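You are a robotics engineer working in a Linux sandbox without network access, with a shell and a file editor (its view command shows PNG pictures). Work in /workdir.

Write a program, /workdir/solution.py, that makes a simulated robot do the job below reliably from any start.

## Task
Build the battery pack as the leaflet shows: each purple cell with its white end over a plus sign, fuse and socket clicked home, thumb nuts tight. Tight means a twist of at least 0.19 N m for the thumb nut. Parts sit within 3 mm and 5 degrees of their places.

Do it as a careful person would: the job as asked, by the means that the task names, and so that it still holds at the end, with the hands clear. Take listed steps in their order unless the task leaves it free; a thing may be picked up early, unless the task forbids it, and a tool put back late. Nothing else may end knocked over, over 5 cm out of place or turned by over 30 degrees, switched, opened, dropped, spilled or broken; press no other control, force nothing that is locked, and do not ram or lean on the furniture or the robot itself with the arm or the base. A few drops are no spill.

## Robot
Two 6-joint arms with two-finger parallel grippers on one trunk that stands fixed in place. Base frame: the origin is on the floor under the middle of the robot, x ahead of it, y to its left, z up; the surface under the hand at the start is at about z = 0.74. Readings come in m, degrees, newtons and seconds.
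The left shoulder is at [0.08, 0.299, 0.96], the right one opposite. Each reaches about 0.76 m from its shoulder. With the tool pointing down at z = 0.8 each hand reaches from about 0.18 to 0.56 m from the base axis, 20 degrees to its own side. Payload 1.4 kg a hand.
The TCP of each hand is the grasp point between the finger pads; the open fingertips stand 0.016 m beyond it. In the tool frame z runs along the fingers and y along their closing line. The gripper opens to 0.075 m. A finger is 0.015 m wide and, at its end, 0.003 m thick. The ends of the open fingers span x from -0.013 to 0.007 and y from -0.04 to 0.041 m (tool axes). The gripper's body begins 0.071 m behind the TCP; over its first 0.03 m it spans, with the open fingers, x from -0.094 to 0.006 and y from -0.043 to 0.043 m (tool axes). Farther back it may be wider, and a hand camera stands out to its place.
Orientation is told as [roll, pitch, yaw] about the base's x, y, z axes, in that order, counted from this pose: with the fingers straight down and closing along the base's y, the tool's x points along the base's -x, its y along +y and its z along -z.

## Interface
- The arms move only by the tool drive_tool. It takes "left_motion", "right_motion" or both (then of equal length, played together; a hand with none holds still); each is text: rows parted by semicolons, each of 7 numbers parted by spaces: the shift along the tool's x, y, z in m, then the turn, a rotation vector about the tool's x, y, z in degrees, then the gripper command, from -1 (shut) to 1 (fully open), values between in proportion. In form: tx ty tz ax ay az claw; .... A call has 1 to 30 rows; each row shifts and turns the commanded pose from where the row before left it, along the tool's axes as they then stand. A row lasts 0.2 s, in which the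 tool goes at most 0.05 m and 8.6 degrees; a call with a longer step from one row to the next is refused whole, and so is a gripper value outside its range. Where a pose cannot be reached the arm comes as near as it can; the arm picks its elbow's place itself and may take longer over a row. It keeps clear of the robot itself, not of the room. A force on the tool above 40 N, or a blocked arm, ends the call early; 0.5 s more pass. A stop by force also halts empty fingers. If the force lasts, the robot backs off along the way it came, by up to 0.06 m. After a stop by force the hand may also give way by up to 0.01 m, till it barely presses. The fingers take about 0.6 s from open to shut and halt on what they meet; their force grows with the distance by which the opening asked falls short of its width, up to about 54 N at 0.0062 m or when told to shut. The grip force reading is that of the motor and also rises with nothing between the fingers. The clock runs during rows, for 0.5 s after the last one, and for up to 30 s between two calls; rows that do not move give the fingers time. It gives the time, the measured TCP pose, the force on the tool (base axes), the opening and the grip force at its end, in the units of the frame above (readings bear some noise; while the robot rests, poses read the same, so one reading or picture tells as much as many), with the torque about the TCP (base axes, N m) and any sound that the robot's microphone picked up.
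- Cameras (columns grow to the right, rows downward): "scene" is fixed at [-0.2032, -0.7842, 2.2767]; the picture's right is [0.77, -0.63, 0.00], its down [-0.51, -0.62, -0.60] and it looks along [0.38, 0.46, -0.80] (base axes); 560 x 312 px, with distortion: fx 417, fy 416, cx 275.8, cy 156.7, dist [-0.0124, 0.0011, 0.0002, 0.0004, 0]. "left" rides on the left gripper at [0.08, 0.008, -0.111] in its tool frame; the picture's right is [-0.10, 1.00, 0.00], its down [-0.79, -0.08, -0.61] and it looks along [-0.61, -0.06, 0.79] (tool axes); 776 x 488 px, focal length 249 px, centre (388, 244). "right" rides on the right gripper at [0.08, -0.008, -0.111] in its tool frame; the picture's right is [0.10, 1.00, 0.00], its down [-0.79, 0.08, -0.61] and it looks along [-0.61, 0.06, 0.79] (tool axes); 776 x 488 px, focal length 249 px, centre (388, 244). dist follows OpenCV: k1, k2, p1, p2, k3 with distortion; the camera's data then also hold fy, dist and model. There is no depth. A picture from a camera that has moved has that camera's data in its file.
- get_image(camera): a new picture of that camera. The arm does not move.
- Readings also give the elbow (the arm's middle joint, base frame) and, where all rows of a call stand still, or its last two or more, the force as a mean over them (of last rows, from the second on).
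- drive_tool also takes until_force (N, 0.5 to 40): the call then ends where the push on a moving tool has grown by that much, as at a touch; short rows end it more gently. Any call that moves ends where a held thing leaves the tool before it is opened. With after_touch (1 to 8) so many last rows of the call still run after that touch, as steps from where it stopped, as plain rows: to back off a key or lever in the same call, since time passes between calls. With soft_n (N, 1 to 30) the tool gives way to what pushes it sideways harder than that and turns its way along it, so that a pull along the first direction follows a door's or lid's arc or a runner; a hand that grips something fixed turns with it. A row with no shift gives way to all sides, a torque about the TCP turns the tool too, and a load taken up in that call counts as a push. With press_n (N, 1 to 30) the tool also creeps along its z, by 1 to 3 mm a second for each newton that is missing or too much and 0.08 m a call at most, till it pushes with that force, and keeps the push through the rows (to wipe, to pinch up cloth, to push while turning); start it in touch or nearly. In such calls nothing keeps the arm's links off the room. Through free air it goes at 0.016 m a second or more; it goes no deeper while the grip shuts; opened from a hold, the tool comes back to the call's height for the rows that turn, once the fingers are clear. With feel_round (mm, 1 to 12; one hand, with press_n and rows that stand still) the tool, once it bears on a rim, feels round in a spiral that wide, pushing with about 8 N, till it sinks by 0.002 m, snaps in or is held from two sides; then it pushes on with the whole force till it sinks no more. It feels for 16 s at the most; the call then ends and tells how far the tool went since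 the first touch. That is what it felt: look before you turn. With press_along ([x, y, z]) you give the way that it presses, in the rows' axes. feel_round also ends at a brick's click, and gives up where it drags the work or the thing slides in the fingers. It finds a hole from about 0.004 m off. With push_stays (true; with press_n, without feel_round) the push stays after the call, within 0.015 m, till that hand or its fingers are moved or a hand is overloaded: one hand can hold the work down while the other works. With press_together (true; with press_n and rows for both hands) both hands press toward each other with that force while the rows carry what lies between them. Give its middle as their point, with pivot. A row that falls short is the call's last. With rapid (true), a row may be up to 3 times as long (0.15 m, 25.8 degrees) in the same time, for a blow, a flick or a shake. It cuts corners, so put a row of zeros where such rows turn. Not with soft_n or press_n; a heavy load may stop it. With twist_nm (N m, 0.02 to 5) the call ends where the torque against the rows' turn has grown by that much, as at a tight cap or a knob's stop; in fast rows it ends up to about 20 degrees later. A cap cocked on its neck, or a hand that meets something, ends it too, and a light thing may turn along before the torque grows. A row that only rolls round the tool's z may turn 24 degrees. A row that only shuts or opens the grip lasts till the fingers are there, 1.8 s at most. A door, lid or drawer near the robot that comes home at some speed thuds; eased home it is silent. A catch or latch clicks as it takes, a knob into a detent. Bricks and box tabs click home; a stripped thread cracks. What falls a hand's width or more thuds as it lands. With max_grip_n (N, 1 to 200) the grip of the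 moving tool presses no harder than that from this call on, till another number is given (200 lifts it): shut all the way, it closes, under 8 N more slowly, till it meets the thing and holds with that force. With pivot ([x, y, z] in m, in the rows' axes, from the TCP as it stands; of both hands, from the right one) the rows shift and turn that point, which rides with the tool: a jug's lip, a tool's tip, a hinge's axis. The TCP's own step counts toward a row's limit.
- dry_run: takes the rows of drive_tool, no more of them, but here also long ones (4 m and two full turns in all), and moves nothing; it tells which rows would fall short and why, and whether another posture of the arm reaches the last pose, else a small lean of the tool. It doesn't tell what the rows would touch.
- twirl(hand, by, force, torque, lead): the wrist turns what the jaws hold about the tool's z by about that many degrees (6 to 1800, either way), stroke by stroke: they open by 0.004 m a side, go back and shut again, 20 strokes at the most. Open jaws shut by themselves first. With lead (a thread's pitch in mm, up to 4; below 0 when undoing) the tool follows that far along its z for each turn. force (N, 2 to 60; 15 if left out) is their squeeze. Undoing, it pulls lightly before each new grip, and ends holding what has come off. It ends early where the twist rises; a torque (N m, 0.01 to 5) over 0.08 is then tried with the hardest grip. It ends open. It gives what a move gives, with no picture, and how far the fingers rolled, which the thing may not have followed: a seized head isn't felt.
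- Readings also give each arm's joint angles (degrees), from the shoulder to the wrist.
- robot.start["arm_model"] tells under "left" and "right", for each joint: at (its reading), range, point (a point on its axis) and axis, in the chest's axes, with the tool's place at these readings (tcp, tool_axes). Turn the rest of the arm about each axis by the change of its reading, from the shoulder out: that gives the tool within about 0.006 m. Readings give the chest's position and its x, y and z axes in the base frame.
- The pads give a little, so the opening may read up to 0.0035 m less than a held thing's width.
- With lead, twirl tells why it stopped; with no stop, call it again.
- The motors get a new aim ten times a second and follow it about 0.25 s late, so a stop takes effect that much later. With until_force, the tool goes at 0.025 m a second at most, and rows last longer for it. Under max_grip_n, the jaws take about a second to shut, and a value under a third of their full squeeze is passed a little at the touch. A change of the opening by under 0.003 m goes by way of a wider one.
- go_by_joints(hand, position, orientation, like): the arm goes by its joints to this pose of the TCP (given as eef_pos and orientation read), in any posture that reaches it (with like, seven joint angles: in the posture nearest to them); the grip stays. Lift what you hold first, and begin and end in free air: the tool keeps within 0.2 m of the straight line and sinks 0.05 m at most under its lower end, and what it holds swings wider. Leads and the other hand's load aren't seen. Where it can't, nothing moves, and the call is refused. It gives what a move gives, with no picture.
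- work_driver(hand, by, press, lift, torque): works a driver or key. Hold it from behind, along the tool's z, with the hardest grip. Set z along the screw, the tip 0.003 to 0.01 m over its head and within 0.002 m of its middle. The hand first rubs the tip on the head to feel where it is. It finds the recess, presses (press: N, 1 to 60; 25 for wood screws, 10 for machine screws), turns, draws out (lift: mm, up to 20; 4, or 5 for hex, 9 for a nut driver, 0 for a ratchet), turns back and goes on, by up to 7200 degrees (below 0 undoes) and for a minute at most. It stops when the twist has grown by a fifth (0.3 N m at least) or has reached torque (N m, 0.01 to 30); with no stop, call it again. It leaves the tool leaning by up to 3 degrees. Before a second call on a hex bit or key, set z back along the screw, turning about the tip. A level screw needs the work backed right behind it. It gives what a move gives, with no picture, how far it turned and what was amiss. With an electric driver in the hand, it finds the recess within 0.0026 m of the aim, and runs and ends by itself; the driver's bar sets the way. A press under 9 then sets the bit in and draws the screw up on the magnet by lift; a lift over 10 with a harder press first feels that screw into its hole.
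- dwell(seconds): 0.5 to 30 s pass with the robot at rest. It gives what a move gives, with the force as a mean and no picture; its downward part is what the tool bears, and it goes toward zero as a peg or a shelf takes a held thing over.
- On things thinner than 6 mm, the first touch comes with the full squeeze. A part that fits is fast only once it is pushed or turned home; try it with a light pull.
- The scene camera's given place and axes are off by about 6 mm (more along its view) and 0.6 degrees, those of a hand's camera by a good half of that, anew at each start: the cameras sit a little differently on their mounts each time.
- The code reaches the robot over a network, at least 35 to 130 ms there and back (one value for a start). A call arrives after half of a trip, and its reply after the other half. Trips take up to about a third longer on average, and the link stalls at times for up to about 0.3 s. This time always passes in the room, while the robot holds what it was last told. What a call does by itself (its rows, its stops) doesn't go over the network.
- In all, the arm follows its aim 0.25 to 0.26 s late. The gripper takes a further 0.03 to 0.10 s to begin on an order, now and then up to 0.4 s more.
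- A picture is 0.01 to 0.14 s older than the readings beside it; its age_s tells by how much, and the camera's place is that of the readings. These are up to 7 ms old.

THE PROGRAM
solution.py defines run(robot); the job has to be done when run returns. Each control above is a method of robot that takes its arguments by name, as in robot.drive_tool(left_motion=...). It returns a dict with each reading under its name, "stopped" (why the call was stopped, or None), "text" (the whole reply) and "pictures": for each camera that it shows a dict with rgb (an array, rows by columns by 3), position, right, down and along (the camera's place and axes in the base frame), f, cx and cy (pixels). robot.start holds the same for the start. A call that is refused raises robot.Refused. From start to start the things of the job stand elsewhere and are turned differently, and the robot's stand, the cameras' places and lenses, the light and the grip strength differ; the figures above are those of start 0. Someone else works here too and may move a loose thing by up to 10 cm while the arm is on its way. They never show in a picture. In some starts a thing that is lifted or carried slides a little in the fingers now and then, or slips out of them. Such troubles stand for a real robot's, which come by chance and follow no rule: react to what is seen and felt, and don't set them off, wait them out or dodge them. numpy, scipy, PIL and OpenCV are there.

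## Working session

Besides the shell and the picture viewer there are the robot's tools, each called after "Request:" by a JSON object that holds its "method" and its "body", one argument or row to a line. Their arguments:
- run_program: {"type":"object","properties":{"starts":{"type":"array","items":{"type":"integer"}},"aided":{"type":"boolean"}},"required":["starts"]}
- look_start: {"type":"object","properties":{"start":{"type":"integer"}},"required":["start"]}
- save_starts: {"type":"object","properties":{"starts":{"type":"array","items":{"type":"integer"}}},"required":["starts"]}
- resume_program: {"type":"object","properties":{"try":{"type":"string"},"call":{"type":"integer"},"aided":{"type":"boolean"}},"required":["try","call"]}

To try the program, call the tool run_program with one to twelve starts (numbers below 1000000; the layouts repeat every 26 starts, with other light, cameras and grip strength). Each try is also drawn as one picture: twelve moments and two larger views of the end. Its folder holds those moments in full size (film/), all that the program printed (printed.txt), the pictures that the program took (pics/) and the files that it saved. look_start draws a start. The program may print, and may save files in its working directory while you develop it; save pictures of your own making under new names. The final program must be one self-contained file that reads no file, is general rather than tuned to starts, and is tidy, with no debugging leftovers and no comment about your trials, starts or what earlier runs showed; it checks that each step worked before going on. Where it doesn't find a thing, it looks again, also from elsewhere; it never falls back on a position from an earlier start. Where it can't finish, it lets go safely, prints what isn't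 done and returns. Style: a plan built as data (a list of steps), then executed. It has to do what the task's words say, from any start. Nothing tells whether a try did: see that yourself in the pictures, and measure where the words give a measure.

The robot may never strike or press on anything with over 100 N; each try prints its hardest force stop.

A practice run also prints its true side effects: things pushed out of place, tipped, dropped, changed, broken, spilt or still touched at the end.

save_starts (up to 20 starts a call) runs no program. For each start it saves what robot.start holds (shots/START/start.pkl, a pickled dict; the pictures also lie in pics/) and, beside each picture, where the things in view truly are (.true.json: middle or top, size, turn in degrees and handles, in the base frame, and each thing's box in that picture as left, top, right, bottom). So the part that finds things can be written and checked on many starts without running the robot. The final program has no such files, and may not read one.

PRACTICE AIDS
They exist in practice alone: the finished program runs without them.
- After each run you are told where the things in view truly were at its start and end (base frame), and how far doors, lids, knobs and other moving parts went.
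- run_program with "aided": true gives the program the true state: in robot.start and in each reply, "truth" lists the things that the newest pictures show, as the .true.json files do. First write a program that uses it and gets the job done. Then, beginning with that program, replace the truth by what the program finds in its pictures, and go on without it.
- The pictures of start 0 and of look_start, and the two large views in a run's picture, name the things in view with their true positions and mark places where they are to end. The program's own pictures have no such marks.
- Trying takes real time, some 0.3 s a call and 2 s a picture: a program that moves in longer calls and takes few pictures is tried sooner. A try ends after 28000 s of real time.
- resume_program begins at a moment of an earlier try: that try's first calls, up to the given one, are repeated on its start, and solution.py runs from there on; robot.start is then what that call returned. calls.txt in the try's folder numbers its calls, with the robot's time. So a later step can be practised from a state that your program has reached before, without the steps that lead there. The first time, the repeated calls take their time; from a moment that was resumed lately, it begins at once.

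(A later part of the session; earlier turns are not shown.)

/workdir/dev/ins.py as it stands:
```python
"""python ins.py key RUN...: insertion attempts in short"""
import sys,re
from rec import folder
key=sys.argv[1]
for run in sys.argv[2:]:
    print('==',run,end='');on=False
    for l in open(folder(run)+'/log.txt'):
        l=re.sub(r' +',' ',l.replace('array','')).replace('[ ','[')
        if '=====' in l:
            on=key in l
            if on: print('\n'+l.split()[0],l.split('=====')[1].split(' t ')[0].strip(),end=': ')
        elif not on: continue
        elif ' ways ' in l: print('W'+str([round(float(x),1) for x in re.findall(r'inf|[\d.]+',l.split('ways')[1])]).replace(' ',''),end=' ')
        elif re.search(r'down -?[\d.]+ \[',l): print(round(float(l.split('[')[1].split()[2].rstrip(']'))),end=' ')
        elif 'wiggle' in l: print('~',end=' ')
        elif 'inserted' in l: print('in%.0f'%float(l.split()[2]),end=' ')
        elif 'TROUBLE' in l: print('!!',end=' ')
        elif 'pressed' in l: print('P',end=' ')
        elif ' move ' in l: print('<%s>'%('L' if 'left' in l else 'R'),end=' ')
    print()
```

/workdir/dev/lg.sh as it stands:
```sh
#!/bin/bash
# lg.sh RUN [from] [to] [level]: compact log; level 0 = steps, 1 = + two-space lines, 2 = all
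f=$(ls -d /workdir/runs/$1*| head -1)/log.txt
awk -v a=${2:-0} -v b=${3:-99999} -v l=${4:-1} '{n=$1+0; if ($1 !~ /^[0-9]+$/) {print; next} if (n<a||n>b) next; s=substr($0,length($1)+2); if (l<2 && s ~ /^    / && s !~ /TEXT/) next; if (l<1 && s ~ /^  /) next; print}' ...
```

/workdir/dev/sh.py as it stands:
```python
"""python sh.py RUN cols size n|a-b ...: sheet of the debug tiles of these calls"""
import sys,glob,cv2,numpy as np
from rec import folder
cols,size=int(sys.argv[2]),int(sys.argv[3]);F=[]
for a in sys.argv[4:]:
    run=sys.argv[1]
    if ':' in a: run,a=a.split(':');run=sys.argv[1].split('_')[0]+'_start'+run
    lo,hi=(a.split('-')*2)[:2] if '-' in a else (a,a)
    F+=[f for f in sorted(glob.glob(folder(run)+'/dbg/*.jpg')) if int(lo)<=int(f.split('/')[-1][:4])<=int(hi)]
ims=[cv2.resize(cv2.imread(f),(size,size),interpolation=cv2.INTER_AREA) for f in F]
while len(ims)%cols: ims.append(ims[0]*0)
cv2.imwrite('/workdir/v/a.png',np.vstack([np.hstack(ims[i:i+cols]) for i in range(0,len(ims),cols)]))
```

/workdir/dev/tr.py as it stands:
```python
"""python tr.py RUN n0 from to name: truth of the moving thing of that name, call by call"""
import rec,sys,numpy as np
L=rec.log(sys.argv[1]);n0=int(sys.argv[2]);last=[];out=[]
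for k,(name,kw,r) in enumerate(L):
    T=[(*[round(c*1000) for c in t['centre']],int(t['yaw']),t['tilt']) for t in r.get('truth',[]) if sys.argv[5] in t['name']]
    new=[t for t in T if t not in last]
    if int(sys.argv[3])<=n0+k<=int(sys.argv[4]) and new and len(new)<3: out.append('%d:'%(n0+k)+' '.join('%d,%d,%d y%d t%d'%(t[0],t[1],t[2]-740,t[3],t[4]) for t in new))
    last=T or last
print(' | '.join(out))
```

```bash
cd /workdir/dev; grep -n "=====" ../runs/033_start18/log.txt | tail -5; W=230 ./lg.sh 033_start18 598 900 2 | cut -c1-230 | head -70; python tr.py 033_start18 0 598 900 lid
```

```text
394:534 ===== board t 1135 cpu 309
441:591 ===== lid t 1240 cpu 319
463:815 ===== thumb nut 1 t 1467 cpu 336
504:876 ===== thumb nut 2 t 1596 cpu 361
528:882 ===== end t 1607 cpu 362
599 match lid 0.68 -> [0.57] [0.5 0.9 0.6 0.2 0.4 -0.1]
599 plan first 0.01 last 0.31 direct 0.63
599 move lid [409 -97 19] right w 16.50 open 30.50 skew 0.00 cost 0.23 joints [40 64 43 84 7 -36] direct
602 hover 0.86 0.78 123 [-2 -1.2 0.1 -0.2 -0.4 0.1]
604 settle 0.83 0.46
605 down [-0.4 0.1 0.3 0 -0.2 0.3] [-0.8 -0.9 0.6]
606 gap 15.50 of 16.50
607 ways [0.6000000238418579] 0
608 stop r27r: the held thing left the tool
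608 TROUBLE the right arm was stopped on its way: stop r27r: the held thing left the tool
621 match lid 0.00 -> [0.22, 0.08, 0.11, 0.1, 0.13, 0.15, 0.06] [-13.2 -211.9 0.2 1.4 0.6 83.1]
670 match lid 0.22 -> [0.17, 0.17, 0.17, 0.22, 0.24, 0.09, 0.06] [-58.8 -272.2 1.6 0 2.7 178.7]
670 TROUBLE the lid is not to be found
717 match lid 0.00 -> [0.17, 0.19, 0.16, 0.23, 0.08, 0.13, 0.13] [-86.9 -272.8 -28.5 3.1 -0.9 -178.2]
717 TROUBLE the lid is not to be found
766 match lid 0.00 -> [0.18, 0.2, 0.12, 0.18, 0.1, 0.08, 0.01] [-90.6 -319.9 -27.1 4.9 -0.5 178.6]
766 TROUBLE the lid is not to be found
815 match lid 0.00 -> [0.17, 0.15, 0.15, 0.17, 0.15, 0.06, 0.04] [-86.9 -277.5 -27.7 -11.2 -0.6 178.6]
815 TROUBLE the lid is not to be found
815 STUCK the lid could not be put in
815 truth (([487., -76., 49]), 140.0, 15) seat [566.4 -92 51 ]
815 ===== thumb nut 1 t 1467 cpu 336
821 match nut 0.68 -> [0.75] [-2 -1.4 0.2 -8.3 -1 -10.5]
821 plan first 0.04 last 0.65 direct 2.73
821 move nut [568 -300 10] right w 24.00 open 38.00 skew 0.00 cost 0.07 joints [7 64 41 70 3 -76] direct
824 hover 0.36 0.14 69 [0.2 -2.2 -0.1 0 0 1 ]
824 TROUBLE the nut is not where it was
834 match nut 0.36 -> [0.62, 0.27, 0.52, 0.43, 0.0, 0.13] [2.8 2.1 -2.6 16.5 4.2 27.2]
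840 match nut 0.62 -> [0.79] [-2.1 -0.6 2.6 -21 -5.3 -26.8]
840 plan first 0.11 last 0.65 direct 4.66
840 move nut [569 -298 11] right w 24.00 open 38.00 skew 0.00 cost 0.42 joints [7 57 56 55 5 -70] direct
843 hover 0.58 0.34 72 [-1 1.2 0.2 0 0 0.7]
845 settle 0.49 0.71
846 down [-2.6 -0.3 6.2 0.1 0.7 0.2] [-5.7 -0.9 14.6]
847 TROUBLE the fingers don't get round the nut
853 match nut 0.79 -> [0.77] [0.2 -0.2 -0.1 -1.2 -0.1 -1.5]
853 plan first 0.13 last 0.65 direct 6.19
853 relay 6.03 then left 0.55 usable 282
853 move nut [569 -298 11] right w 24.00 open 38.00 skew 0.00 cost 0.68 joints [5 64 41 74 24 104] [465 -95 8]
856 hover 0.96 0.92 67 [-1.2 1.8 0.7 0 0 -1.3]
858 settle 0.48 0.38
859 down [0 -0.9 0.2 -0.1 0 0.1] [-1.5 0.8 1.7]
860 gap 25.10 of 24.00
863 again gap 24.10 of 24.00 [-0.8 -0.1 -1.6]
868 held [0.67, 0.24, 0.72] 0 67 [2.2 -0.2 -1.1 0.1 0.2 0 ] [1.6 -0.2 0 0.1 0.1 -0.1] gap 24.00
871 held [0.8, 0.8, 0.75] 0 66 [0.6 -0.1 -1 0.1 0.2 0 ] [0 0 0 0 0 -0] gap 24.00
872 stop r5r: the force on the tool passed its limit at 43 N (the readings are from after the stop)
873 REFUSED row 1 steps farther than a row can; nothing moved
873 plan first 0.12 last 0.65 direct 1.54
873 move nut [465 -95 8] left w 24.00 open 38.00 skew 0.00 cost 0.54 joints [-40 64 42 52 26 55] direct
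874 REFUSED row 1 steps farther than a row can; nothing moved
874 TROUBLE the right arm was stopped on its way: row 1 steps farther than a row can; nothing moved
874 plan first 0.24 last 0.65 direct 1.36
874 move nut [465 -95 8] left w 25.50 open 39.50 skew 0.00 cost 0.72 joints [-48 65 38 54 -18 -46] direct
875 REFUSED row 1 steps farther than a row can; nothing moved
875 TROUBLE the right arm was stopped on its way: row 1 steps farther than a row can; nothing moved
875 plan first 0.27 last 0.65 direct 1.09
875 move nut [465 -95 8] left w 24.00 open 38.00 skew 0.00 cost 0.38 joints [-48 64 40 53 -18 -46] direct
876 REFUSED row 1 steps farther than a row can; nothing moved
876 TROUBLE the right arm was stopped on its way: row 1 steps farther than a row can; nothing moved
876 STUCK the thumb nut 1 could not be put in
876 truth (([434., -144., 7]), -146.0, 180) seat [595.9 51.7 61.3]
876 ===== thumb nut 2 t 1596 cpu 361
877 REFUSED row 1 steps farther than a row can; nothing moved
877 TROUBLE the right arm was stopped on its way: row 1 steps farther than a row can; nothing moved
878 REFUSED row 1 steps farther than a row can; nothing moved
878 TROUBLE the right arm was stopped on its way: row 1 steps farther than a row can; nothing moved
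879 REFUSED row 1 steps farther than a row can; nothing moved
879 TROUBLE the right arm was stopped on its way: row 1 steps farther than a row can; nothing moved
880 REFUSED row 1 steps farther than a row can; nothing moved
607:411,-90,44 y-101 t0 | 608:487,-76,49 y140 t15 | 867:488,-77,48 y140 t16 | 872:488,-78,48 y140 t16 | 873:491,-79,48 y140 t16
```

View /workdir/runs/033_start18/film.png

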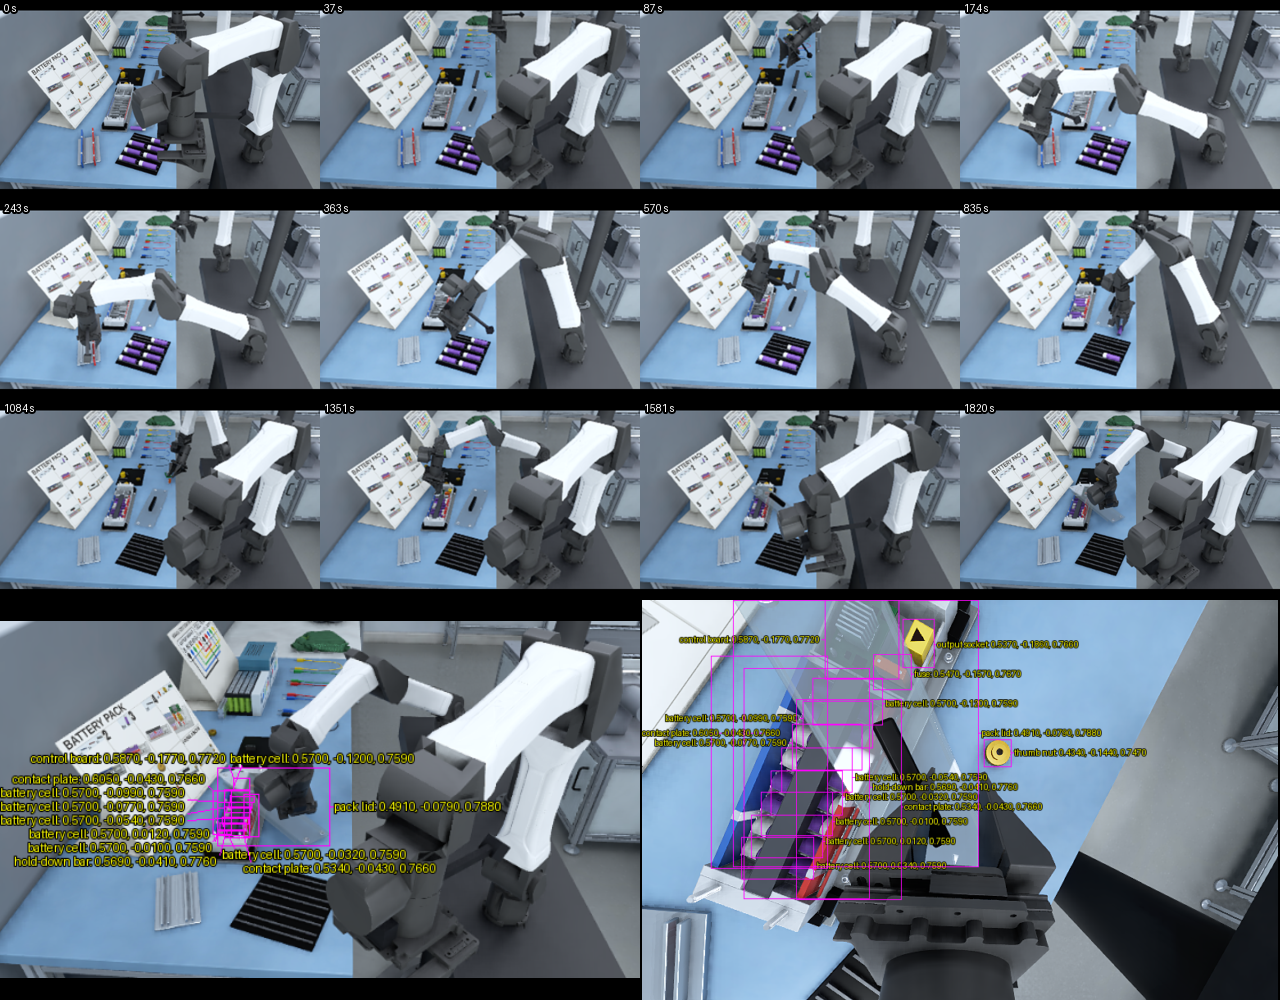

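```bash
cd /workdir/dev; grep -n "=====" ../runs/033_start17/log.txt | cut -c1-40 | tr '\n' ' '; echo; python ins.py "= bar" 033_start17 033_start16 | cut -c1-400; W=150 ./lg.sh 033_start17 690 815 1 | grep -v line-up; python tr.py 033_start17 0 640 1300 bar | cut -c1-1200;  python tr.py 033_start17 0 1 1300 board
```

```text
5:86 ===== near t 181 cpu 48 9:86 ===== blue plate t 183 cpu 49 39:123 ===== red plate t 248 cpu 55 70:162 ===== cell 1 t 306 cpu 59 109:217 ===== cell 8 t 394 cpu 80 161:304 ===== cell 2 t 569 cpu 124 185:332 ===== cell 7 t 615 cpu 131 220:370 ===== cell 3 t 683 cpu 146 256:430 ===== cell 6 t 781 cpu 167 294:482 ===== cell 4 t 856 cpu 181 327:526 ===== cell 5 t 929 cpu 195 351:553 ===== bar t 974 cpu 202 553:811 ===== fuse t 1437 cpu 239 582:843 ===== socket t 1496 cpu 246 737:1067 ===== board t 1866 cpu 304 752:1322 ===== lid t 2117 cpu 323 865:1455 ===== thumb nut 1 t 2382 cpu 34 936:1594 ===== thumb nut 2 t 2754 cpu 35 1268:1954 ===== end t 3716 cpu 409 
== 033_start17
553 bar: <L> W[0.2,0.0] 1 5 ~ 3 in11 ~ 4 in11 W[0.2,1.0] 1 5 ~ 3 in9 ~ 3 in10 W[0.2,2.0] 1 5 ~ 3 in10 ~ 4 in10 !! <L> !! <L> W[0.1,3.0] 0 3 in10 ~ 2 in6 P P !! <L> W[0.1,3.0] 0 4 in7 ~ 2 in6 !! <L> W[0.1,3.0] -1 2 in5 P !! 
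== 033_start16
717 bar: <R> W[0.4,0.0] 1 4 in8 ~ 6 ~ 6 W[0.4,1.0] 2 10 ~ 4 in9 ~ 6 W[0.4,2.0] 4 9 ~ 8 ~ 7 !! <R> W[0.5,3.0] 1 2 in5 
694 seat 0.59 0.50 miss 1.25 6.75 [0.9 0.6 1.5 -2.9 -1.5 -0.1]
694 match bar 0.59 -> [0.56] [0.8 1.5 -1.4 -1.2 -1.6 0.5]
694 seat 0.56 miss 4.13 6.97 [1.7 -3 1.6 -3 -1.8 -0.1]
694 touch right 0.20 [35 64 32 63 8 25]
702 pressed [-0.9 -0.8 1.4] [1.8 0.8 10.7]
704 seat 0.51 0.42 miss 2.92 8.07 [1.3 0.6 2.8 -2.7 5.1 0.3]
712 seat 0.64 0.54 miss 1.86 6.57 [1.4 0.1 1 -3.1 -1.6 -0.1]
712 match bar 0.64 -> [0.62] [1.9 3.7 -1.4 -0.2 -0.3 0.1]
712 seat 0.62 miss 4.07 5.87 [3.6 0.7 0.2 -3.1 -2.1 0 ]
712 touch right 0.20 [34 64 32 61 2 6]
722 pressed [0.5 1.1 -1 ] [-3.6 -2.3 16 ]
724 seat 0.41 0.34 miss 1.54 9.23 [0.5 0 5.3 -2.3 0.1 0.6]
732 seat 0.59 0.50 miss 2.45 7.52 [1.6 -0.1 1.8 -3.2 -1.5 -0.3]
732 match bar 0.59 -> [0.6] [1.8 -3.7 0.6 -0.1 0 -0.3]
732 seat 0.60 miss 7.27 6.68 [5.4 -3 0.7 -3.3 -2.1 -0.3]
732 TROUBLE the bar does not sit in its place
732 plan first 0.73 last 0.24 direct 1.53
732 move bar [526 66 36] left w 20 open 34.00 skew 0.00 cost 1.17 joints [-26 66 32 74 16 66] direct
751 inserted 6.98 0.52 [0.8 -3 3.7 -1.6 -0.2 -0.3]
756 inserted 5.53 0.52 [1.7 -3.9 2.6 -1.5 0.5 -0.5]
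759 seat 0.40 0.33 miss 0.77 6.73 [0.1 0 1.5 -3.1 0 -0.3]
765 seat 0.60 0.50 miss 2.03 7.19 [1.2 -0.1 1.5 -3.2 -1.5 -0.3]
765 match bar 0.60 -> [0.62] [1.7 -1.9 -1.5 -1.7 0.5 0.3]
765 seat 0.62 miss 7.35 6.85 [3 -5.8 1.2 -3.1 -2 -0.2]
765 TROUBLE the bar does not sit in its place
765 plan first 0.76 last 0.24 direct 1.13
765 move bar [524 63 37] left w 20 open 34.00 skew 0.00 cost 0.52 joints [-22 60 45 69 17 70] direct
782 inserted 5.34 0.00 [1.7 -6.1 3 -1.4 -0.1 -0.2]
785 seat 0.42 0.39 miss 1.23 5.55 [0.2 -0.1 2.8 -1.5 0.8 -0.5]
791 seat 0.61 0.51 miss 1.73 6.92 [1.3 0 1.2 -3.2 -1.6 0 ]
791 match bar 0.61 -> [0.56] [1.2 3 -1.8 -1.7 -1.8 0.3]
791 seat 0.56 miss 4.92 6.84 [3 -3.1 1.2 -3.1 -2 0 ]
791 touch right 0.20 [34 64 33 61 5 16]
801 pressed [0.6 0.4 2 ] [0.9 1.7 9.8]
803 seat 0.52 0.42 miss 4.92 5.97 [1.3 0.1 3.5 -1.3 1.9 2 ]
811 seat 0.62 0.53 miss 2.56 6.61 [1.9 -0.1 0.9 -3.2 -1.7 0.3]
811 match bar 0.62 -> [0.59] [3.2 -8 -1.2 -0.3 -0.4 0.1]
811 seat 0.59 miss 13.44 6.19 [6.2 -11.2 0 -3.4 -2.4 0.1]
811 TROUBLE the bar does not sit in its place
811 STUCK the bar could not be put in
811 truth (([520., 34., 40]), 90.0, 3) seat [520.7 68.8 35.4]
811 ===== fuse t 1437 cpu 239
 File "/workdir/dev/src/l_job.py", line 169, in persist
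 action()
 ~~~~~~^^
 File "/workdir/dev/src/l_job.py", line 208, in action
 self.insert(seat)
 ~~~~~~~~~~~^^^^^^
 File "/workdir/dev/src/k_handle.py", line 453, in insert
 raise Trouble("the %s does not go in" % seat.name)
d_hand.Trouble: the socket does not go in

During handling of the above exception, another exception occurred:

Traceback (most recent call last):
 File "/workdir/dev/src/l_job.py", line 155, in recover
 self.put_away()
 ~~~~~~~~~~~~~^^
 File "/workdir/dev/src/k_handle.py", line 326, in put_away
 load.check()
 ~~~~~~~~~~^^
 File "/workdir/dev/src/k_handle.py", line 56, in check
 raise Trouble("the %s is not in the fingers" % self.thing.kind.name)
d_hand.Trouble: the socket is not in the fingers

642:415,213,7 y-174 t0 | 668:415,213,7 y-173 t0 | 669:412,213,36 y-174 t0 | 670:521,47,71 y91 t1 | 671:520,47,55 y90 t1 | 673:517,45,67 y90 t1 | 674:515,44,50 y90 t1 | 675:517,42,71 y90 t1 | 676:518,41,57 y90 t1 | 678:516,42,45 y90 t1 | 679:518,37,41 y90 t2 | 681:518,37,40 y90 t3 | 682:516,37,40 y90 t3 | 683:518,37,40 y89 t3 | 684:518,37,40 y90 t3 | 703:519,37,40 y90 t3 | 723:520,38,40 y90 t3 | 742:517,39,66 y90 t3 | 743:518,45,69 y90 t1 | 744:518,44,56 y90 t2 | 746:518,40,70 y90 t1 | 747:518,40,56 y90 t1 | 749:518,39,46 y90 t1 | 750:518,36,41 y90 t2 | 751:518,36,41 y90 t3 | 752:518,35,41 y90 t3 | 753:518,35,40 y90 t4 | 754:518,36,40 y89 t4 | 755:518,36,40 y90 t4 | 757:518,36,40 y90 t3 | 772:517,36,40 y90 t4 | 773:515,37,67 y90 t3 | 774:518,44,73 y90 t2 | 775:519,44,58 y90 t2 | 776:519,44,58 y90 t1 | 777:516,39,68 y90 t2 | 778:516,39,54 y90 t1 | 780:517,37,45 y90 t1 | 781:519,33,41 y90 t2 | 783:519,33,40 y90 t3 | 801:519,34,40 y90 t3 | 802:520,34,40 y90 t3 | 839:515,35,40 y94 t3 | 841:515,37,40 y94 t3
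568:378,-358,24 y-17 t0 | 569:377,-357,48 y-18 t1 | 570:520,-64,84 y-28 t2 | 571:522,-65,68 y-28 t2 | 572:521,-65,67 y-28 t2 | 573:521,-68,85 y-29 t2 | 574:519,-69,70 y-29 t2 | 576:519,-70,61 y-29 t2 | 577:520,-75,62 y-29 t2 | 578:520,-75,63 y-29 t2 | 579:518,-76,63 y-30 t3 | 580:521,-74,62 y-30 t2 | 581:521,-74,63 y-29 t3 | 583:521,-75,63 y-29 t4 | 584:518,-76,63 y-30 t3 | 585:518,-75,63 y-30 t3 | 586:519,-75,63 y-29 t3 | 588:517,-67,64 y-29 t0 | 589:518,-67,86 y-29 t1 | 590:520,-67,72 y-29 t0 | 591:519,-67,71 y-29 t0 | 592:518,-65,80 y-29 t1 | 593:518,-65,68 y-29 t1 | 594:519,-66,61 y-29 t1 | 595:521,-69,62 y-29 t2 | 597:521,-70,62 y-29 t2 | 598:521,-69,62 y-29 t3 | 599:521,-69,63 y-29 t3 | 602:520,-70,63 y-29 t3 | 606:520,-64,64 y-29 t0 | 607:521,-64,87 y-29 t0 | 608:522,-65,70 y-29 t0 | 609:522,-65,68 y-29 t0 | 610:519,-67,83 y-29 t0 | 611:519,-68,70 y-29 t0 | 612:519,-68,69 y-29 t0 | 613:518,-69,83 y-29 t0 | 614:518,-70,69 y-29 t0 | 615:519,-71,61 y-29 t0 | 616:520,-77,62 y-29 t2 | 617:520,-78,63 y-29 t2 | 618:518,-78,63 y-29 t2 | 619:519,-76,63 y-29 t3 | 620:520,-77,63 y-29 t3 | 623:518,-79,63 y-29 t3 | 624:519,-77,63 y-30 t3 | 625:520,-77,63 y-29 t3 | 627:519,-70,64 y-28 t1 | 628:519,-70,93 y-28 t1 | 629:505,226,66 y67 t1 | 630:505,227,51 y68 t0 | 631:506,227,51 y68 t0 | 632:506,227,24 y68 t0 | 641:507,228,24 y68 t0 | 642:506,227,24 y68 t0 | 669:503,227,53 y68 t0 | 670:526,-45,87 y-28 t1 | 671:524,-45,71 y-29 t1 | 673:520,-47,82 y-29 t1 | 674:519,-47,65 y-29 t1 | 675:521,-50,87 y-29 t1 | 676:522,-51,73 y-29 t1 | 678:520,-50,61 y-29 t1 | 679:521,-54,61 y-29 t2 | 681:521,-54,62 y-29 t3 | 682:519,-54,62 y-29 t3 | 683:520,-54,62 y-30 t3 | 684:521,-54,62 y-29 t3 | 703:522,-53,62 y-29 t3 | 706:528,-81,31 y7 t20 | 841:527,-85,31 y14 t20 | 903:527,-84,31 y13 t20 | 904:528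,-83,31 y11 t19 | 905:528,-83,31 y10 t20 | 908:528,-82,31 y7 t20 | 918:529,-81,31 y5 t19 | 919:530,-80,30 y2 t19 | 920:530,-80,30 y1 t18 | 921:530,-80,30 y1 t19 | 922:530,-80,30 y1 t20 | 923:530,-80,30 y2 t20 | 936:530,-80,30 y2 t19 | 937:530,-80,30 y1 t18 | 938:530,-79,30 y1 t17 | 939:530,-79,31 y1 t16 | 940:530,-79,30 y1 t16 | 941:530,-80,30 y2 t20 | 954:530,-80,30 y2 t19 | 955:530,-80,30 y2 t18 | 956:527,-80,31 y2 t10 | 958:530,-80,30 y2 t20 | 1062:529,-80,30 y2 t19 | 1063:530,-80,30 y1 t18 | 1065:530,-80,30 y2 t19 | 1066:530,-80,30 y2 t20
```

```bash
cd /workdir/dev; sed -n 1,296p src/c_vision.py
```

```text
from a_geom import *  # dev

# ---------------------------------------------------------------- fitting shapes to pictures

UNSEEN, OTHER, BENCH, PALE, GREY, DARK, BLACK, RED, ORANGE, YELLOW, GREEN, BLUE, PURPLE = range(13)
# What things are made of: a typical colour, and the tints that it shows in pictures, the usual one first.
PAINTS = {
    "background": ((110, 150, 185), (UNSEEN, *range(1, 13))),
    "hand": ((50, 52, 58), (UNSEEN, DARK, BLACK, GREY)),
    "plastic": ((185, 188, 192), (GREY, PALE, DARK)),
    "base": ((150, 152, 155), (GREY, PALE, DARK)),
    "floor": ((120, 122, 126), (GREY, PALE, DARK)),
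    "steel": ((215, 215, 220), (GREY, PALE, DARK, BENCH, OTHER)),
    "white": ((225, 226, 228), (GREY, PALE)),
    "hole": ((100, 125, 150), (UNSEEN, *range(1, 13))),
    "ink": ((22, 22, 24), (BLACK, DARK)),
    "slate": ((62, 65, 72), (DARK, BLACK, GREY)),
    "red": ((200, 50, 45), (RED,)),
    "blue": ((40, 75, 170), (BLUE,)),
    "purple": ((135, 70, 190), (PURPLE,)),
    "orange": ((220, 100, 30), (ORANGE, RED)),
    "yellow": ((205, 175, 25), (YELLOW,)),
    "brass": ((150, 115, 25), (YELLOW, ORANGE, BLACK, OTHER)),
    "bore": ((50, 30, 5), (UNSEEN, *range(1, 13))),
    "green": ((50, 115, 65), (GREEN,))}
PAINT_COLOURS = np.array([colour for colour, _ in PAINTS.values()], float)
PAINT_TINTS = np.array([np.isin(np.arange(13), tints) for _, tints in PAINTS.values()])
USUAL_TINTS = np.array([tints[0] for _, tints in PAINTS.values()])


@functools.lru_cache(maxsize=64)
def paint_numbers(shape):
    return np.array([list(PAINTS).index(name) for name in shape.paints])


class View:
    """A picture, with the camera's pose and the shapes of the hand that hide part of it."""

    def __init__(self, picture, camera):
        self.rgb = cv2.GaussianBlur(np.ascontiguousarray(picture["rgb"]), (0, 0), 0.6)
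        self.focal = picture["f"]
        self.centre = np.array([picture["cx"], picture["cy"]]) - 0.5
        self.camera = camera
        self.riders, self.sighting, self.balance, self.contrast = [], None, np.ones(3, np.float32), 1.0

    def pixels(self, local):
        return local[..., :2] / np.maximum(local[..., 2:], 1e-6) * self.focal + self.centre

    def project(self, points):
        return self.pixels(apply(inv(self.camera), points))

    def rays(self, pixels):
        flat = (np.asarray(pixels) - self.centre) / self.focal
        return np.concatenate([flat, np.ones_like(flat[..., :1])], -1)

    def on_level(self, pixels, height):
        """Where the pixels' rays meet the level plane at that height."""
        rays = self.rays(pixels) @ self.camera[:3, :3].T
        return self.camera[:3, 3] + rays * (height - self.camera[2, 3]) / np.minimum(rays[..., 2:], -1e-6)

    def inside(self, pixels, margin=3):
        return ((pixels > margin) & (pixels < np.array(self.rgb.shape[1::-1]) - 1 - margin)).all(-1)

    def sample(self, pixels):
        if not pixels.size:
            return np.zeros((*pixels.shape[:-1], 3))
        pixels = pixels.astype(np.float32)
        return cv2.remap(self.rgb, pixels[..., 0], pixels[..., 1], cv2.INTER_LINEAR,
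                         borderMode=cv2.BORDER_REPLICATE).astype(np.float32)

    def tints(self):
        """The kind of colour at each pixel."""
        hue, saturation, value = cv2.split(cv2.cvtColor(self.rgb * self.balance / 185, cv2.COLOR_RGB2HSV))
        bluish = (hue > 192) & (hue < 232)
        vivid = (saturation > 0.42) & (value > 0.22)
        rules = {RED: vivid & ((hue < 11) | (hue > 335)),
                 ORANGE: vivid & (hue < 31),
                 YELLOW: vivid & (hue < 64),
                 GREEN: (saturation > 0.25) & (value > 0.2) & (hue > 108) & (hue < 175),
                 PURPLE: (saturation > 0.25) & (value > 0.22) & (hue > 245) & (hue < 310),
                 BLUE: vivid & (hue > 200) & (hue < 245) & (saturation > 0.63),
                 BLACK: value < 0.2,
                 BENCH: bluish & (saturation > 0.27) & (value > 0.5),
                 DARK: (value < 0.55) & (saturation < 0.36),
                 PALE: bluish & (saturation > 0.15),
                 GREY: saturation < 0.2}
        tints = np.select(list(rules.values()), list(rules), OTHER).astype(np.uint8)
        rows, columns = tints.shape
        coarse = np.mgrid[2:rows:4, 2:columns:4][::-1].transpose(1, 2, 0)
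        hand = (self.trace([], self.rays(coarse.reshape(-1, 2)))[1] >= 0).reshape(coarse.shape[:2])
        hand = cv2.dilate(hand.astype(np.uint8), np.ones((3, 3), np.uint8))
        tints[cv2.resize(hand, (columns, rows), interpolation=cv2.INTER_NEAREST) > 0] = UNSEEN
        return tints

    def tints_at(self, points):
        local = apply(inv(self.camera), points)
        pixels = self.pixels(local)
        seen = (local[..., 2] > 20) & self.inside(pixels, 0)
        column, row = np.moveaxis(np.rint(pixels * seen[..., None]).astype(int), -1, 0)
        return np.where(seen, self.tints[row, column], UNSEEN)

    def marking(self, shape, at, others):
        """How much of a body's picture shows the marks that it should, less those that should show but don't."""
        corners = self.project(apply(at, shape.corners))
        pixels = grid(*np.linspace(corners.min(0), corners.max(0), 36).T)
        pixels = pixels[self.inside(pixels)]
        _, which, paint, _ = self.trace([(shape, at), *others], self.rays(pixels))
        own = paint_numbers(shape)[0]
        plain, marks = (which == 0) & (paint == own), (which == 0) & (paint != own)
        if not (plain.any() and marks.any()):
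            return 0.0
        strength = self.sample(pixels[None])[0] * self.balance @ (PAINT_COLOURS[own] - PAINT_COLOURS[own].mean())
        return (0.6 - np.clip(strength[marks] / max(np.median(strength[plain]), 1), 0, 1.2)).sum() / (which == 0).sum()

    def trace(self, bodies, rays):
        """Depth, body number, paint and expected colour for rays in the camera's frame."""
        depth, which = np.full(len(rays), np.inf), np.full(len(rays), -1)
        paint, light = np.zeros(len(rays), int), np.ones(len(rays))
        bodies = list(bodies) + [(shape, self.camera @ at) for shape, at in self.riders]
        for number, (shape, at) in enumerate(bodies):
            eye = inv(at) @ self.camera
            turned = rays @ eye[:3, :3].T
            near = np.flatnonzero(shape.may_meet(eye[:3, 3], turned))
            if len(near):
                reach, solid, normal = shape.cast(eye[:3, 3], turned[near])
                first = reach < depth[near]
                hit = near[first]
                depth[hit], which[hit] = reach[first], number
                paint[hit] = paint_numbers(shape)[solid[first]]
                light[hit] = 0.7 + 0.3 * normal[first] @ at[2, :3]
        return depth, which, paint, PAINT_COLOURS[paint] * light[:, None]


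def colour_balance(views):
    """Gains that give the bench its usual colour in the pictures of one camera."""
    colours = []
    for view in views:
        pixels = view.project(view.camera[:3, 3] * [1, 1, 0] + grid(range(-60, 121, 10), range(-150, 151, 10), 0))
        colours.append(view.sample(pixels[None, view.inside(pixels)])[0])
    colours = np.vstack(colours).astype(np.float32)
    hue, saturation, value = cv2.cvtColor(colours[None], cv2.COLOR_RGB2HSV)[0].T
    bench = (hue > 185) & (hue < 235) & (saturation > 0.22) & (saturation < 0.62) & (value > 80)
    bench &= saturation >= np.percentile(saturation[bench], 30)
    return (PAINT_COLOURS[0] / np.median(colours[bench], 0)).astype(np.float32)


class Edges:
    """The edges of one body that a view should show, and what lies on either side of each.

    Of a body in the hand's shade, any face may be the darker one."""

    SIDES = np.array([1, -1])[:, None, None]

    def __init__(self, view, shape, at, others=(), most=700, margin=3.0, shaded=False):
        self.view, self.shaded = view, shaded
        seen = inv(view.camera) @ at
        points, tangents = shape.outline(inv(seen)[:3, 3])
        local = apply(seen, points)
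        keep = np.flatnonzero((local[:, 2] > 25) & view.inside(view.pixels(local)))
        runs = np.abs(tangents[keep]).argmax(1)
        rare_first = np.random.default_rng(0).random(len(keep)) * np.bincount(runs, minlength=3)[runs]
        keep = keep[np.argsort(rare_first)[:4 * most]]
        bodies = [(shape, at)] + list(others)
        depth = view.trace(bodies, local[keep] / local[keep, 2:])[0]
        keep = keep[depth > local[keep, 2] - 0.08]
        pixels = view.pixels(local[keep])
        run = view.pixels(local[keep] + 0.1 * tangents[keep] @ seen[:3, :3].T) - pixels
        normals = unit(run[:, ::-1] * [1, -1])
        probes = (pixels + self.SIDES * normals).reshape(-1, 2)
        depth, which, paint, colour = (a.reshape(2, len(keep), *a.shape[1:])
                                       for a in view.trace(bodies, view.rays(probes)))
        colour = np.where(paint[..., None] == 0, view.sample(pixels + margin * self.SIDES * normals),
                          colour / view.balance)
        step = colour[0] - colour[1]
        covered = ((which > 0) & (depth < local[keep, 2] - 1.5)).any(0)
        plain = (np.linalg.norm(step, axis=1) > 40) | (which < 0).any(0)
        good = np.flatnonzero(plain & ~covered & (which == 0).any(0))[:most]
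        self.index, self.paint = keep[good], paint[:, good]
        self.points, self.normals, self.step = points[self.index], normals[good], step[good]
        self.found, self.weight = pixels[good], np.zeros(len(good))

    def tints_agree(self, at, moves):
        """For each move in the picture, side and edge: whether the tint there is what it should be."""
        allowed = PAINT_TINTS[self.paint]
        allowed[..., [OTHER, DARK, BLACK]] |= self.shaded
        for side in (0, 1):
            bare = np.flatnonzero(self.paint[side] == 0)
            allowed[side, bare, USUAL_TINTS[self.paint[1 - side, bare]]] = False
        probes = self.view.project(apply(at, self.points)) + np.where(
            self.paint == 0, 2.6, 1.6 + 0.7 * self.shaded)[..., None] * self.SIDES * self.normals
        column, row = np.moveaxis(np.rint(probes).astype(int) + np.array(moves, int)[:, None, None], -1, 0)
        rows, columns = self.view.tints.shape
        tints = self.view.tints[row.clip(0, rows - 1), column.clip(0, columns - 1)]
        return allowed[[[0], [1]], np.arange(len(self.points)), tints]

    def slid(self, at, mm):
        """The pose, moved across the view by `mm` at most, at which the tints agree best."""
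        if len(self.points) < 8:
            return at
        middle = apply(at, self.points.mean(0))
        scale = apply(inv(self.view.camera), middle)[2] / self.view.focal
        stride = max(1, int(mm / scale / 6))
        moves = grid(*[np.arange(-7, 8) * stride] * 2)
        moves = moves[np.hypot(*moves.T) * scale < mm]
        score = self.tints_agree(at, moves).mean((1, 2)) - 0.003 * np.hypot(*moves.T) * scale
        return shift(*self.view.camera[:3, :2] @ moves[score.argmax()] * scale) @ at

    def search(self, at, reach):
        """Finds each edge within `reach` pixels of where the pose puts it."""
        pixels = self.view.project(apply(at, self.points))
        offsets = np.arange(-reach - 1, reach + 1.1, 0.5)
        profile = self.view.sample(pixels[:, None] + offsets[:, None] * self.normals[:, None])
        change = (profile[:, 2:] - profile[:, :-2]) / self.view.contrast
        slope = (change * unit(self.step)[:, None]).sum(2)
        if self.shaded:
            slope = np.where((self.paint[0] == self.paint[1])[:, None], np.abs(slope), slope)
        slope *= np.clip(slope / (np.linalg.norm(change, axis=2) + 1e-6) / 0.7, 0, 1)
        before, here, after = slope[:, :-2], slope[:, 1:-1], slope[:, 2:]
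        offsets = offsets[2:-2]
        full = 0.3 * np.maximum(np.linalg.norm(self.step, axis=1, keepdims=True), 30)
        strength = np.minimum(here / full, 1) * ((here > before) & (here >= after) & (here > 4))
        peak = (strength * np.exp(-0.7 * (offsets / reach) ** 2)).argmax(1)
        pick = np.arange(len(peak)), peak
        bend = np.minimum(before[pick] - 2 * here[pick] + after[pick], -1e-6)
        fine = np.clip(0.25 * (before[pick] - after[pick]) / bend, -0.3, 0.3)
        self.found = pixels + (offsets[peak] + fine)[:, None] * self.normals
        self.weight = np.clip((strength[pick] - 0.15) / 0.5, 0, 1)

    def misses(self, at):
        return ((self.view.project(apply(at, self.points)) - self.found) * self.normals).sum(1)

    def equations(self, at, scale):
        """Robust normal equations for a nudge of the body's pose."""
        world = apply(at, self.points)
        local = apply(inv(self.view.camera), world)
        slant = (self.normals * local[:, :2]).sum(1) / local[:, 2]
        rate = (np.c_[self.normals, -slant] * self.view.focal / local[:, 2:]) @ self.view.camera[:3, :3].T
        jacobian = np.c_[rate, np.cross(world - at[:3, 3], rate)]
        miss = self.misses(at)
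        weight = self.weight / (1 + (miss / scale) ** 2) ** 2
        return (jacobian.T * weight) @ jacobian, -(jacobian.T * weight) @ miss

    def support(self, at):
        return (self.weight / (1 + (self.misses(at) / 0.9) ** 4)).sum()


def stiffness(mm, degrees, axes=np.eye(3)):
    """The information matrix of a pose that is known to so many mm and degrees along the axes."""
    spread = np.r_[np.ones(3) * mm, np.radians(np.ones(3) * degrees)]
    frame = np.kron(np.eye(2), axes)
    return frame @ np.diag(spread ** -2.0) @ frame.T


class Fit:
    """The pose of a shape that best matches the edges in the views, starting from a guess.

    Where there are several views, each may see the shape a little off, as its camera is.
    With `slide`, the colours first place it in each view, within so many mm."""

    def __init__(self, views, shape, guess, prior, others=(), reaches=(6, 3, 1.5), most=700, slide=0, shaded=False):
        own = [Edges(view, shape, guess, others, 120).slid(guess, slide) if slide else guess for view in views]
        at = own[0] if len(views) == 1 else guess
        firm = stiffness(1.4, 0.3) if len(views) > 1 else stiffness(0.003, 0.001)
        for stage, reach in enumerate(reaches):
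            if stage == 0 or np.abs(difference(at, traced) * [1, 1, 1, 40, 40, 40]).max() > 1:
                traced = at
                self.edges = [Edges(view, shape, seen, others, most, reach + 1, shaded)
                              for view, seen in zip(views, own)]
            for _ in range(2):
                for edges, seen in zip(self.edges, own):
                    edges.search(seen, reach)
                for scale in (0.8 * reach, 0.5 * reach):
                    terms = [edges.equations(seen, scale) for edges, seen in zip(self.edges, own)]
                    normals, pulls = np.array([t[0] for t in terms]), np.array([t[1] for t in terms])[..., None]
                    gaps = difference(np.array(own), at)[..., None]
                    apart = np.linalg.norm(gaps[:, :3], axis=1, keepdims=True)
                    tie = firm / (1 + (apart / max(3, np.median(apart))) ** 2)
                    gains = np.linalg.inv(normals + tie)
                    self.information = (tie @ gains @ normals).sum(0)
                    pull = (tie @ gains @ (pulls + normals @ gaps)).sum(0)[:, 0] + prior @ difference(guess, at)
                    step = np.linalg.solve(self.information + prior, pull)
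                    steps = gains @ (pulls + tie @ (step[:, None] - gaps))
                    at, own = nudged(at, step), [nudged(seen, delta[:, 0]) for seen, delta in zip(own, steps)]
        self.pose, self.own = at, own
        self.count = sum(len(edges.points) for edges in self.edges)
        self.support = sum(edges.support(seen) for edges, seen in zip(self.edges, own))
        self.share = self.support / max(self.count, 1)

    def agreement(self):
        """The share of the edges that have the right tints on both sides."""
        return sum(edges.tints_agree(seen, [(0, 0)]).all(1).sum()
                   for edges, seen in zip(self.edges, self.own)) / max(self.count, 1)
```

```bash
cd /workdir/dev; sed -n 18,219p src/a_geom.py; python sh.py 033_start17 4 320 553-560 694 2>&1; ls ../runs/033_start17/dbg | awk -F'[_.]' '$1>=553 && $1<=575' | tr '\n' ' '
```

```text
BENCH_Z = 740.0
X, Y, Z = np.eye(3)


def unit(v):
    return v / (np.linalg.norm(v, axis=-1, keepdims=True) + 1e-12)


def rotation(vector):
    """The matrix of a rotation vector in radians."""
    return cv2.Rodrigues(np.array(vector, float))[0]


def rotvec(matrix):
    return Rotation.from_matrix(matrix[..., :3, :3]).as_rotvec()


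def pose(place=(0, 0, 0), axes=None):
    out = np.eye(4)
    out[:3, 3] = place
    if axes is not None:
        out[:3, :3] = axes
    return out


def shift(x=0.0, y=0.0, z=0.0):
    return pose((x, y, z))


def turn(axis, degrees):
    """The turn about an axis through the origin; an array of angles gives a stack of poses."""
    angle = np.radians(degrees)[..., None, None]
    k = np.zeros((4, 4))
    k[:3, :3] = np.cross(np.eye(3), unit(axis))
    return np.eye(4) + np.sin(angle) * k + (1 - np.cos(angle)) * k @ k


def inv(t):
    return np.linalg.inv(t)


def apply(t, points):
    return np.asarray(points) @ t[:3, :3].T + t[:3, 3]


def nudged(t, delta):
    """The pose shifted by delta[:3] and turned about its own origin by delta[3:] (outer axes)."""
    return pose(t[:3, 3] + delta[:3], rotation(delta[3:]) @ t[:3, :3])


def difference(to, start):
    """The delta for which nudged(start, delta) is `to`."""
    return np.concatenate([to[..., :3, 3] - start[..., :3, 3], rotvec(to @ inv(start))], -1)


def angle_between(a, b):
    return np.degrees(np.arccos(np.clip(unit(a) @ unit(b), -1, 1)))


def heading(v):
    return np.degrees(np.arctan2(v[1], v[0]))


def grid(*axes):
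    """All points that combine the given coordinates."""
    return np.array(list(itertools.product(*map(np.atleast_1d, axes))), float)


# ---------------------------------------------------------------- solids and shapes

class Solid:
    """A convex body: its bounding planes, and points with tangents along its edges."""

    def __init__(self, planes, corners, paint, points=(), tangents=(), spine=(), radius=0.0, axis=Z):
        self.planes, self.corners, self.paint, self.radius = np.array(planes, float), corners, paint, radius
        self.points, self.tangents, self.spine = (
            np.reshape(a, (-1, 3)) for a in (points, tangents, spine))
        self.axis = np.array(axis)

    def moved(self, at):
        normals, axes = self.planes[:, :3] @ at[:3, :3].T, at[:3, :3]
        return Solid(np.c_[normals, self.planes[:, 3] + normals @ at[:3, 3]], apply(at, self.corners), self.paint,
                     apply(at, self.points), self.tangents @ axes.T, apply(at, self.spine), self.radius, axes @ self.axis)


def along(a, b, step):
    """Evenly spread points between a and b, and the tangent at each."""
    a, b = np.array(a, float), np.array(b, float)
    count = max(1, int(np.linalg.norm(b - a) / step + 0.37))
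    share = (np.arange(count)[:, None] + 0.5) / count
    return a + share * (b - a), np.tile(unit(b - a), (count, 1))


def box(x, y, z, paint, step=4.0):
    """A box between the given bounds. With step 0 its edges aren't looked for in pictures."""
    bounds = np.sort([x, y, z], axis=1)
    planes = [[*(s * np.eye(3)[i]), s * bounds[i, k]] for i in range(3) for k, s in enumerate((-1, 1))]
    thick = bounds[:, 1] - bounds[:, 0] > 0.3
    edges = []
    for corner in itertools.product(*[(0, 1) if t else (1,) for t in thick]):
        for i in range(3):
            if step and corner[i] == 0:
                a = bounds[range(3), corner]
                b = a.copy()
                b[i] = bounds[i, 1]
                edges.append(along(a, b, step))
    return Solid(planes, grid(*bounds), paint, *[np.vstack(e) for e in zip(*edges)])


def rod(axis, middle, radius, ends, paint, step=3.0):
    """A cylinder along axis 0, 1 or 2; `middle` holds the other two coordinates."""
    w = np.eye(3)[axis]
    u, v = np.delete(np.eye(3), axis, 0)
    foot = middle[0] * u + middle[1] * v

    def ring(count):
        a = np.arange(count)[:, None] * 2 * np.pi / count
        return np.cos(a) * u + np.sin(a) * v

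    planes = [[*n, n @ foot + radius * np.cos(np.pi / 16)] for n in ring(16)]
    planes += [[*-w, -min(ends)], [*w, max(ends)]]
    corners = np.vstack([foot + e * w + radius * ring(16) for e in ends])
    if not step:
        return Solid(planes, corners, paint)
    out = ring(max(10, int(2 * np.pi * radius / step + 0.37)))
    thick = abs(ends[1] - ends[0]) > 0.3
    rims = ends if thick else ends[1:]
    points = np.vstack([foot + e * w + radius * out for e in rims])
    tangents = np.vstack([np.cross(w, out) for _ in rims])
    spine = along(foot + ends[0] * w, foot + ends[1] * w, step)[0] if thick else ()
    return Solid(planes, corners, paint, points, tangents, spine, radius, w)


def hull(corners, paint, edges=(), step=2.0):
    """The convex hull of the corners; `edges` lists the pairs of corners to look for."""
    corners = np.array(corners, float)
    equations = ConvexHull(corners).equations * [1, 1, 1, -1]
    planes = equations[np.unique(equations.round(4), axis=0, return_index=True)[1]]
    lines = [along(corners[a], corners[b], step) for a, b in edges]
    return Solid(planes, corners, paint, *[np.vstack(e) for e in zip(*lines)])


class Shape:
    """A union of solids in a frame of its own."""

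    def __init__(self, solids):
        self.solids = solids
        self.paints = np.array([s.paint for s in solids])
        self.corners = np.vstack([s.corners for s in solids])
        self.bounds = np.array([self.corners.min(0), self.corners.max(0)])
        self.points = np.vstack([s.points for s in solids])
        self.tangents = np.vstack([s.tangents for s in solids])
        rods = [s for s in solids if len(s.spine)]
        self.spine = np.vstack([np.zeros((0, 7))] + [
            np.c_[s.spine, np.tile([*s.axis, s.radius], (len(s.spine), 1))] for s in rods])
        self.groups = []
        for count in sorted({len(s.planes) for s in solids}):
            index = np.array([i for i, s in enumerate(solids) if len(s.planes) == count])
            planes = np.array([solids[i].planes for i in index], np.float32).transpose(1, 0, 2)
            self.groups.append((index, np.ascontiguousarray(planes)))

    def outline(self, eye):
        """Edge points and tangents, with the contours of the rods as seen from the eye."""
        middle, axis, radius = self.spine[:, :3], self.spine[:, 3:6], self.spine[:, 6:]
        out = eye - middle
        out -= axis * (out * axis).sum(1, keepdims=True)
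        lean = np.minimum(radius / (np.linalg.norm(out, axis=1, keepdims=True) + 1e-9), 1)
        out = unit(out)
        side = np.cross(axis, out) * np.sqrt(1 - lean ** 2)
        contours = [middle + radius * (lean * out + s * side) for s in (1, -1)]
        return np.vstack([self.points] + contours), np.vstack([self.tangents, axis, axis])

    def may_meet(self, eye, rays):
        """Which rays from the eye pass through the shape's bounding box."""
        cross = (self.bounds - eye)[:, None] / np.where(rays == 0, 1e-9, rays)
        return np.maximum(cross.min(0).max(1), 0) <= cross.max(0).min(1) + 1e-6

    def cast(self, eye, rays):
        """For each ray from the eye: the multiple of it to the first hit, the solid, the normal."""
        rays = rays.astype(np.float32)
        each = np.arange(len(rays))
        reach, solid, normal = np.full(len(rays), np.inf), np.zeros(len(rays), int), np.zeros_like(rays)
        for index, planes in self.groups:
            room = (planes[..., 3] - planes[..., :3] @ eye.astype(np.float32))[..., None]
            rate = (planes[..., :3].reshape(-1, 3) @ rays.T).reshape(*planes.shape[:2], -1)
            rate[rate == 0] = 1e-9
            cross = room / rate
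            entries = np.where(rate < 0, cross, np.float32(0))
            enter = entries.max(0)
            leave = np.where(rate > 0, cross, np.float32(np.inf)).min(0)
            enter[(enter > leave) | (enter <= 0)] = np.inf
            first = enter.argmin(0)
            hit = each[enter[first, each] < reach]
            reach[hit], solid[hit] = enter[first[hit], hit], index[first[hit]]
            normal[hit] = planes[entries[:, first[hit], hit].argmax(0), first[hit], :3]
        return reach, solid, normal

    def distance(self, points):
        """A lower bound of each point's distance from the shape; below zero inside it."""
        points = np.c_[points, -np.ones(len(points))].astype(np.float32)
        return np.min([(planes.reshape(-1, 4) @ points.T).reshape(*planes.shape[:2], -1).max(0).min(0)
                       for _, planes in self.groups], axis=0)
0553_123.jpg 0560_124.jpg 0560_125.jpg 0560_126.jpg 0564_127.jpg 0572_128.jpg 0575_129.jpg 
```

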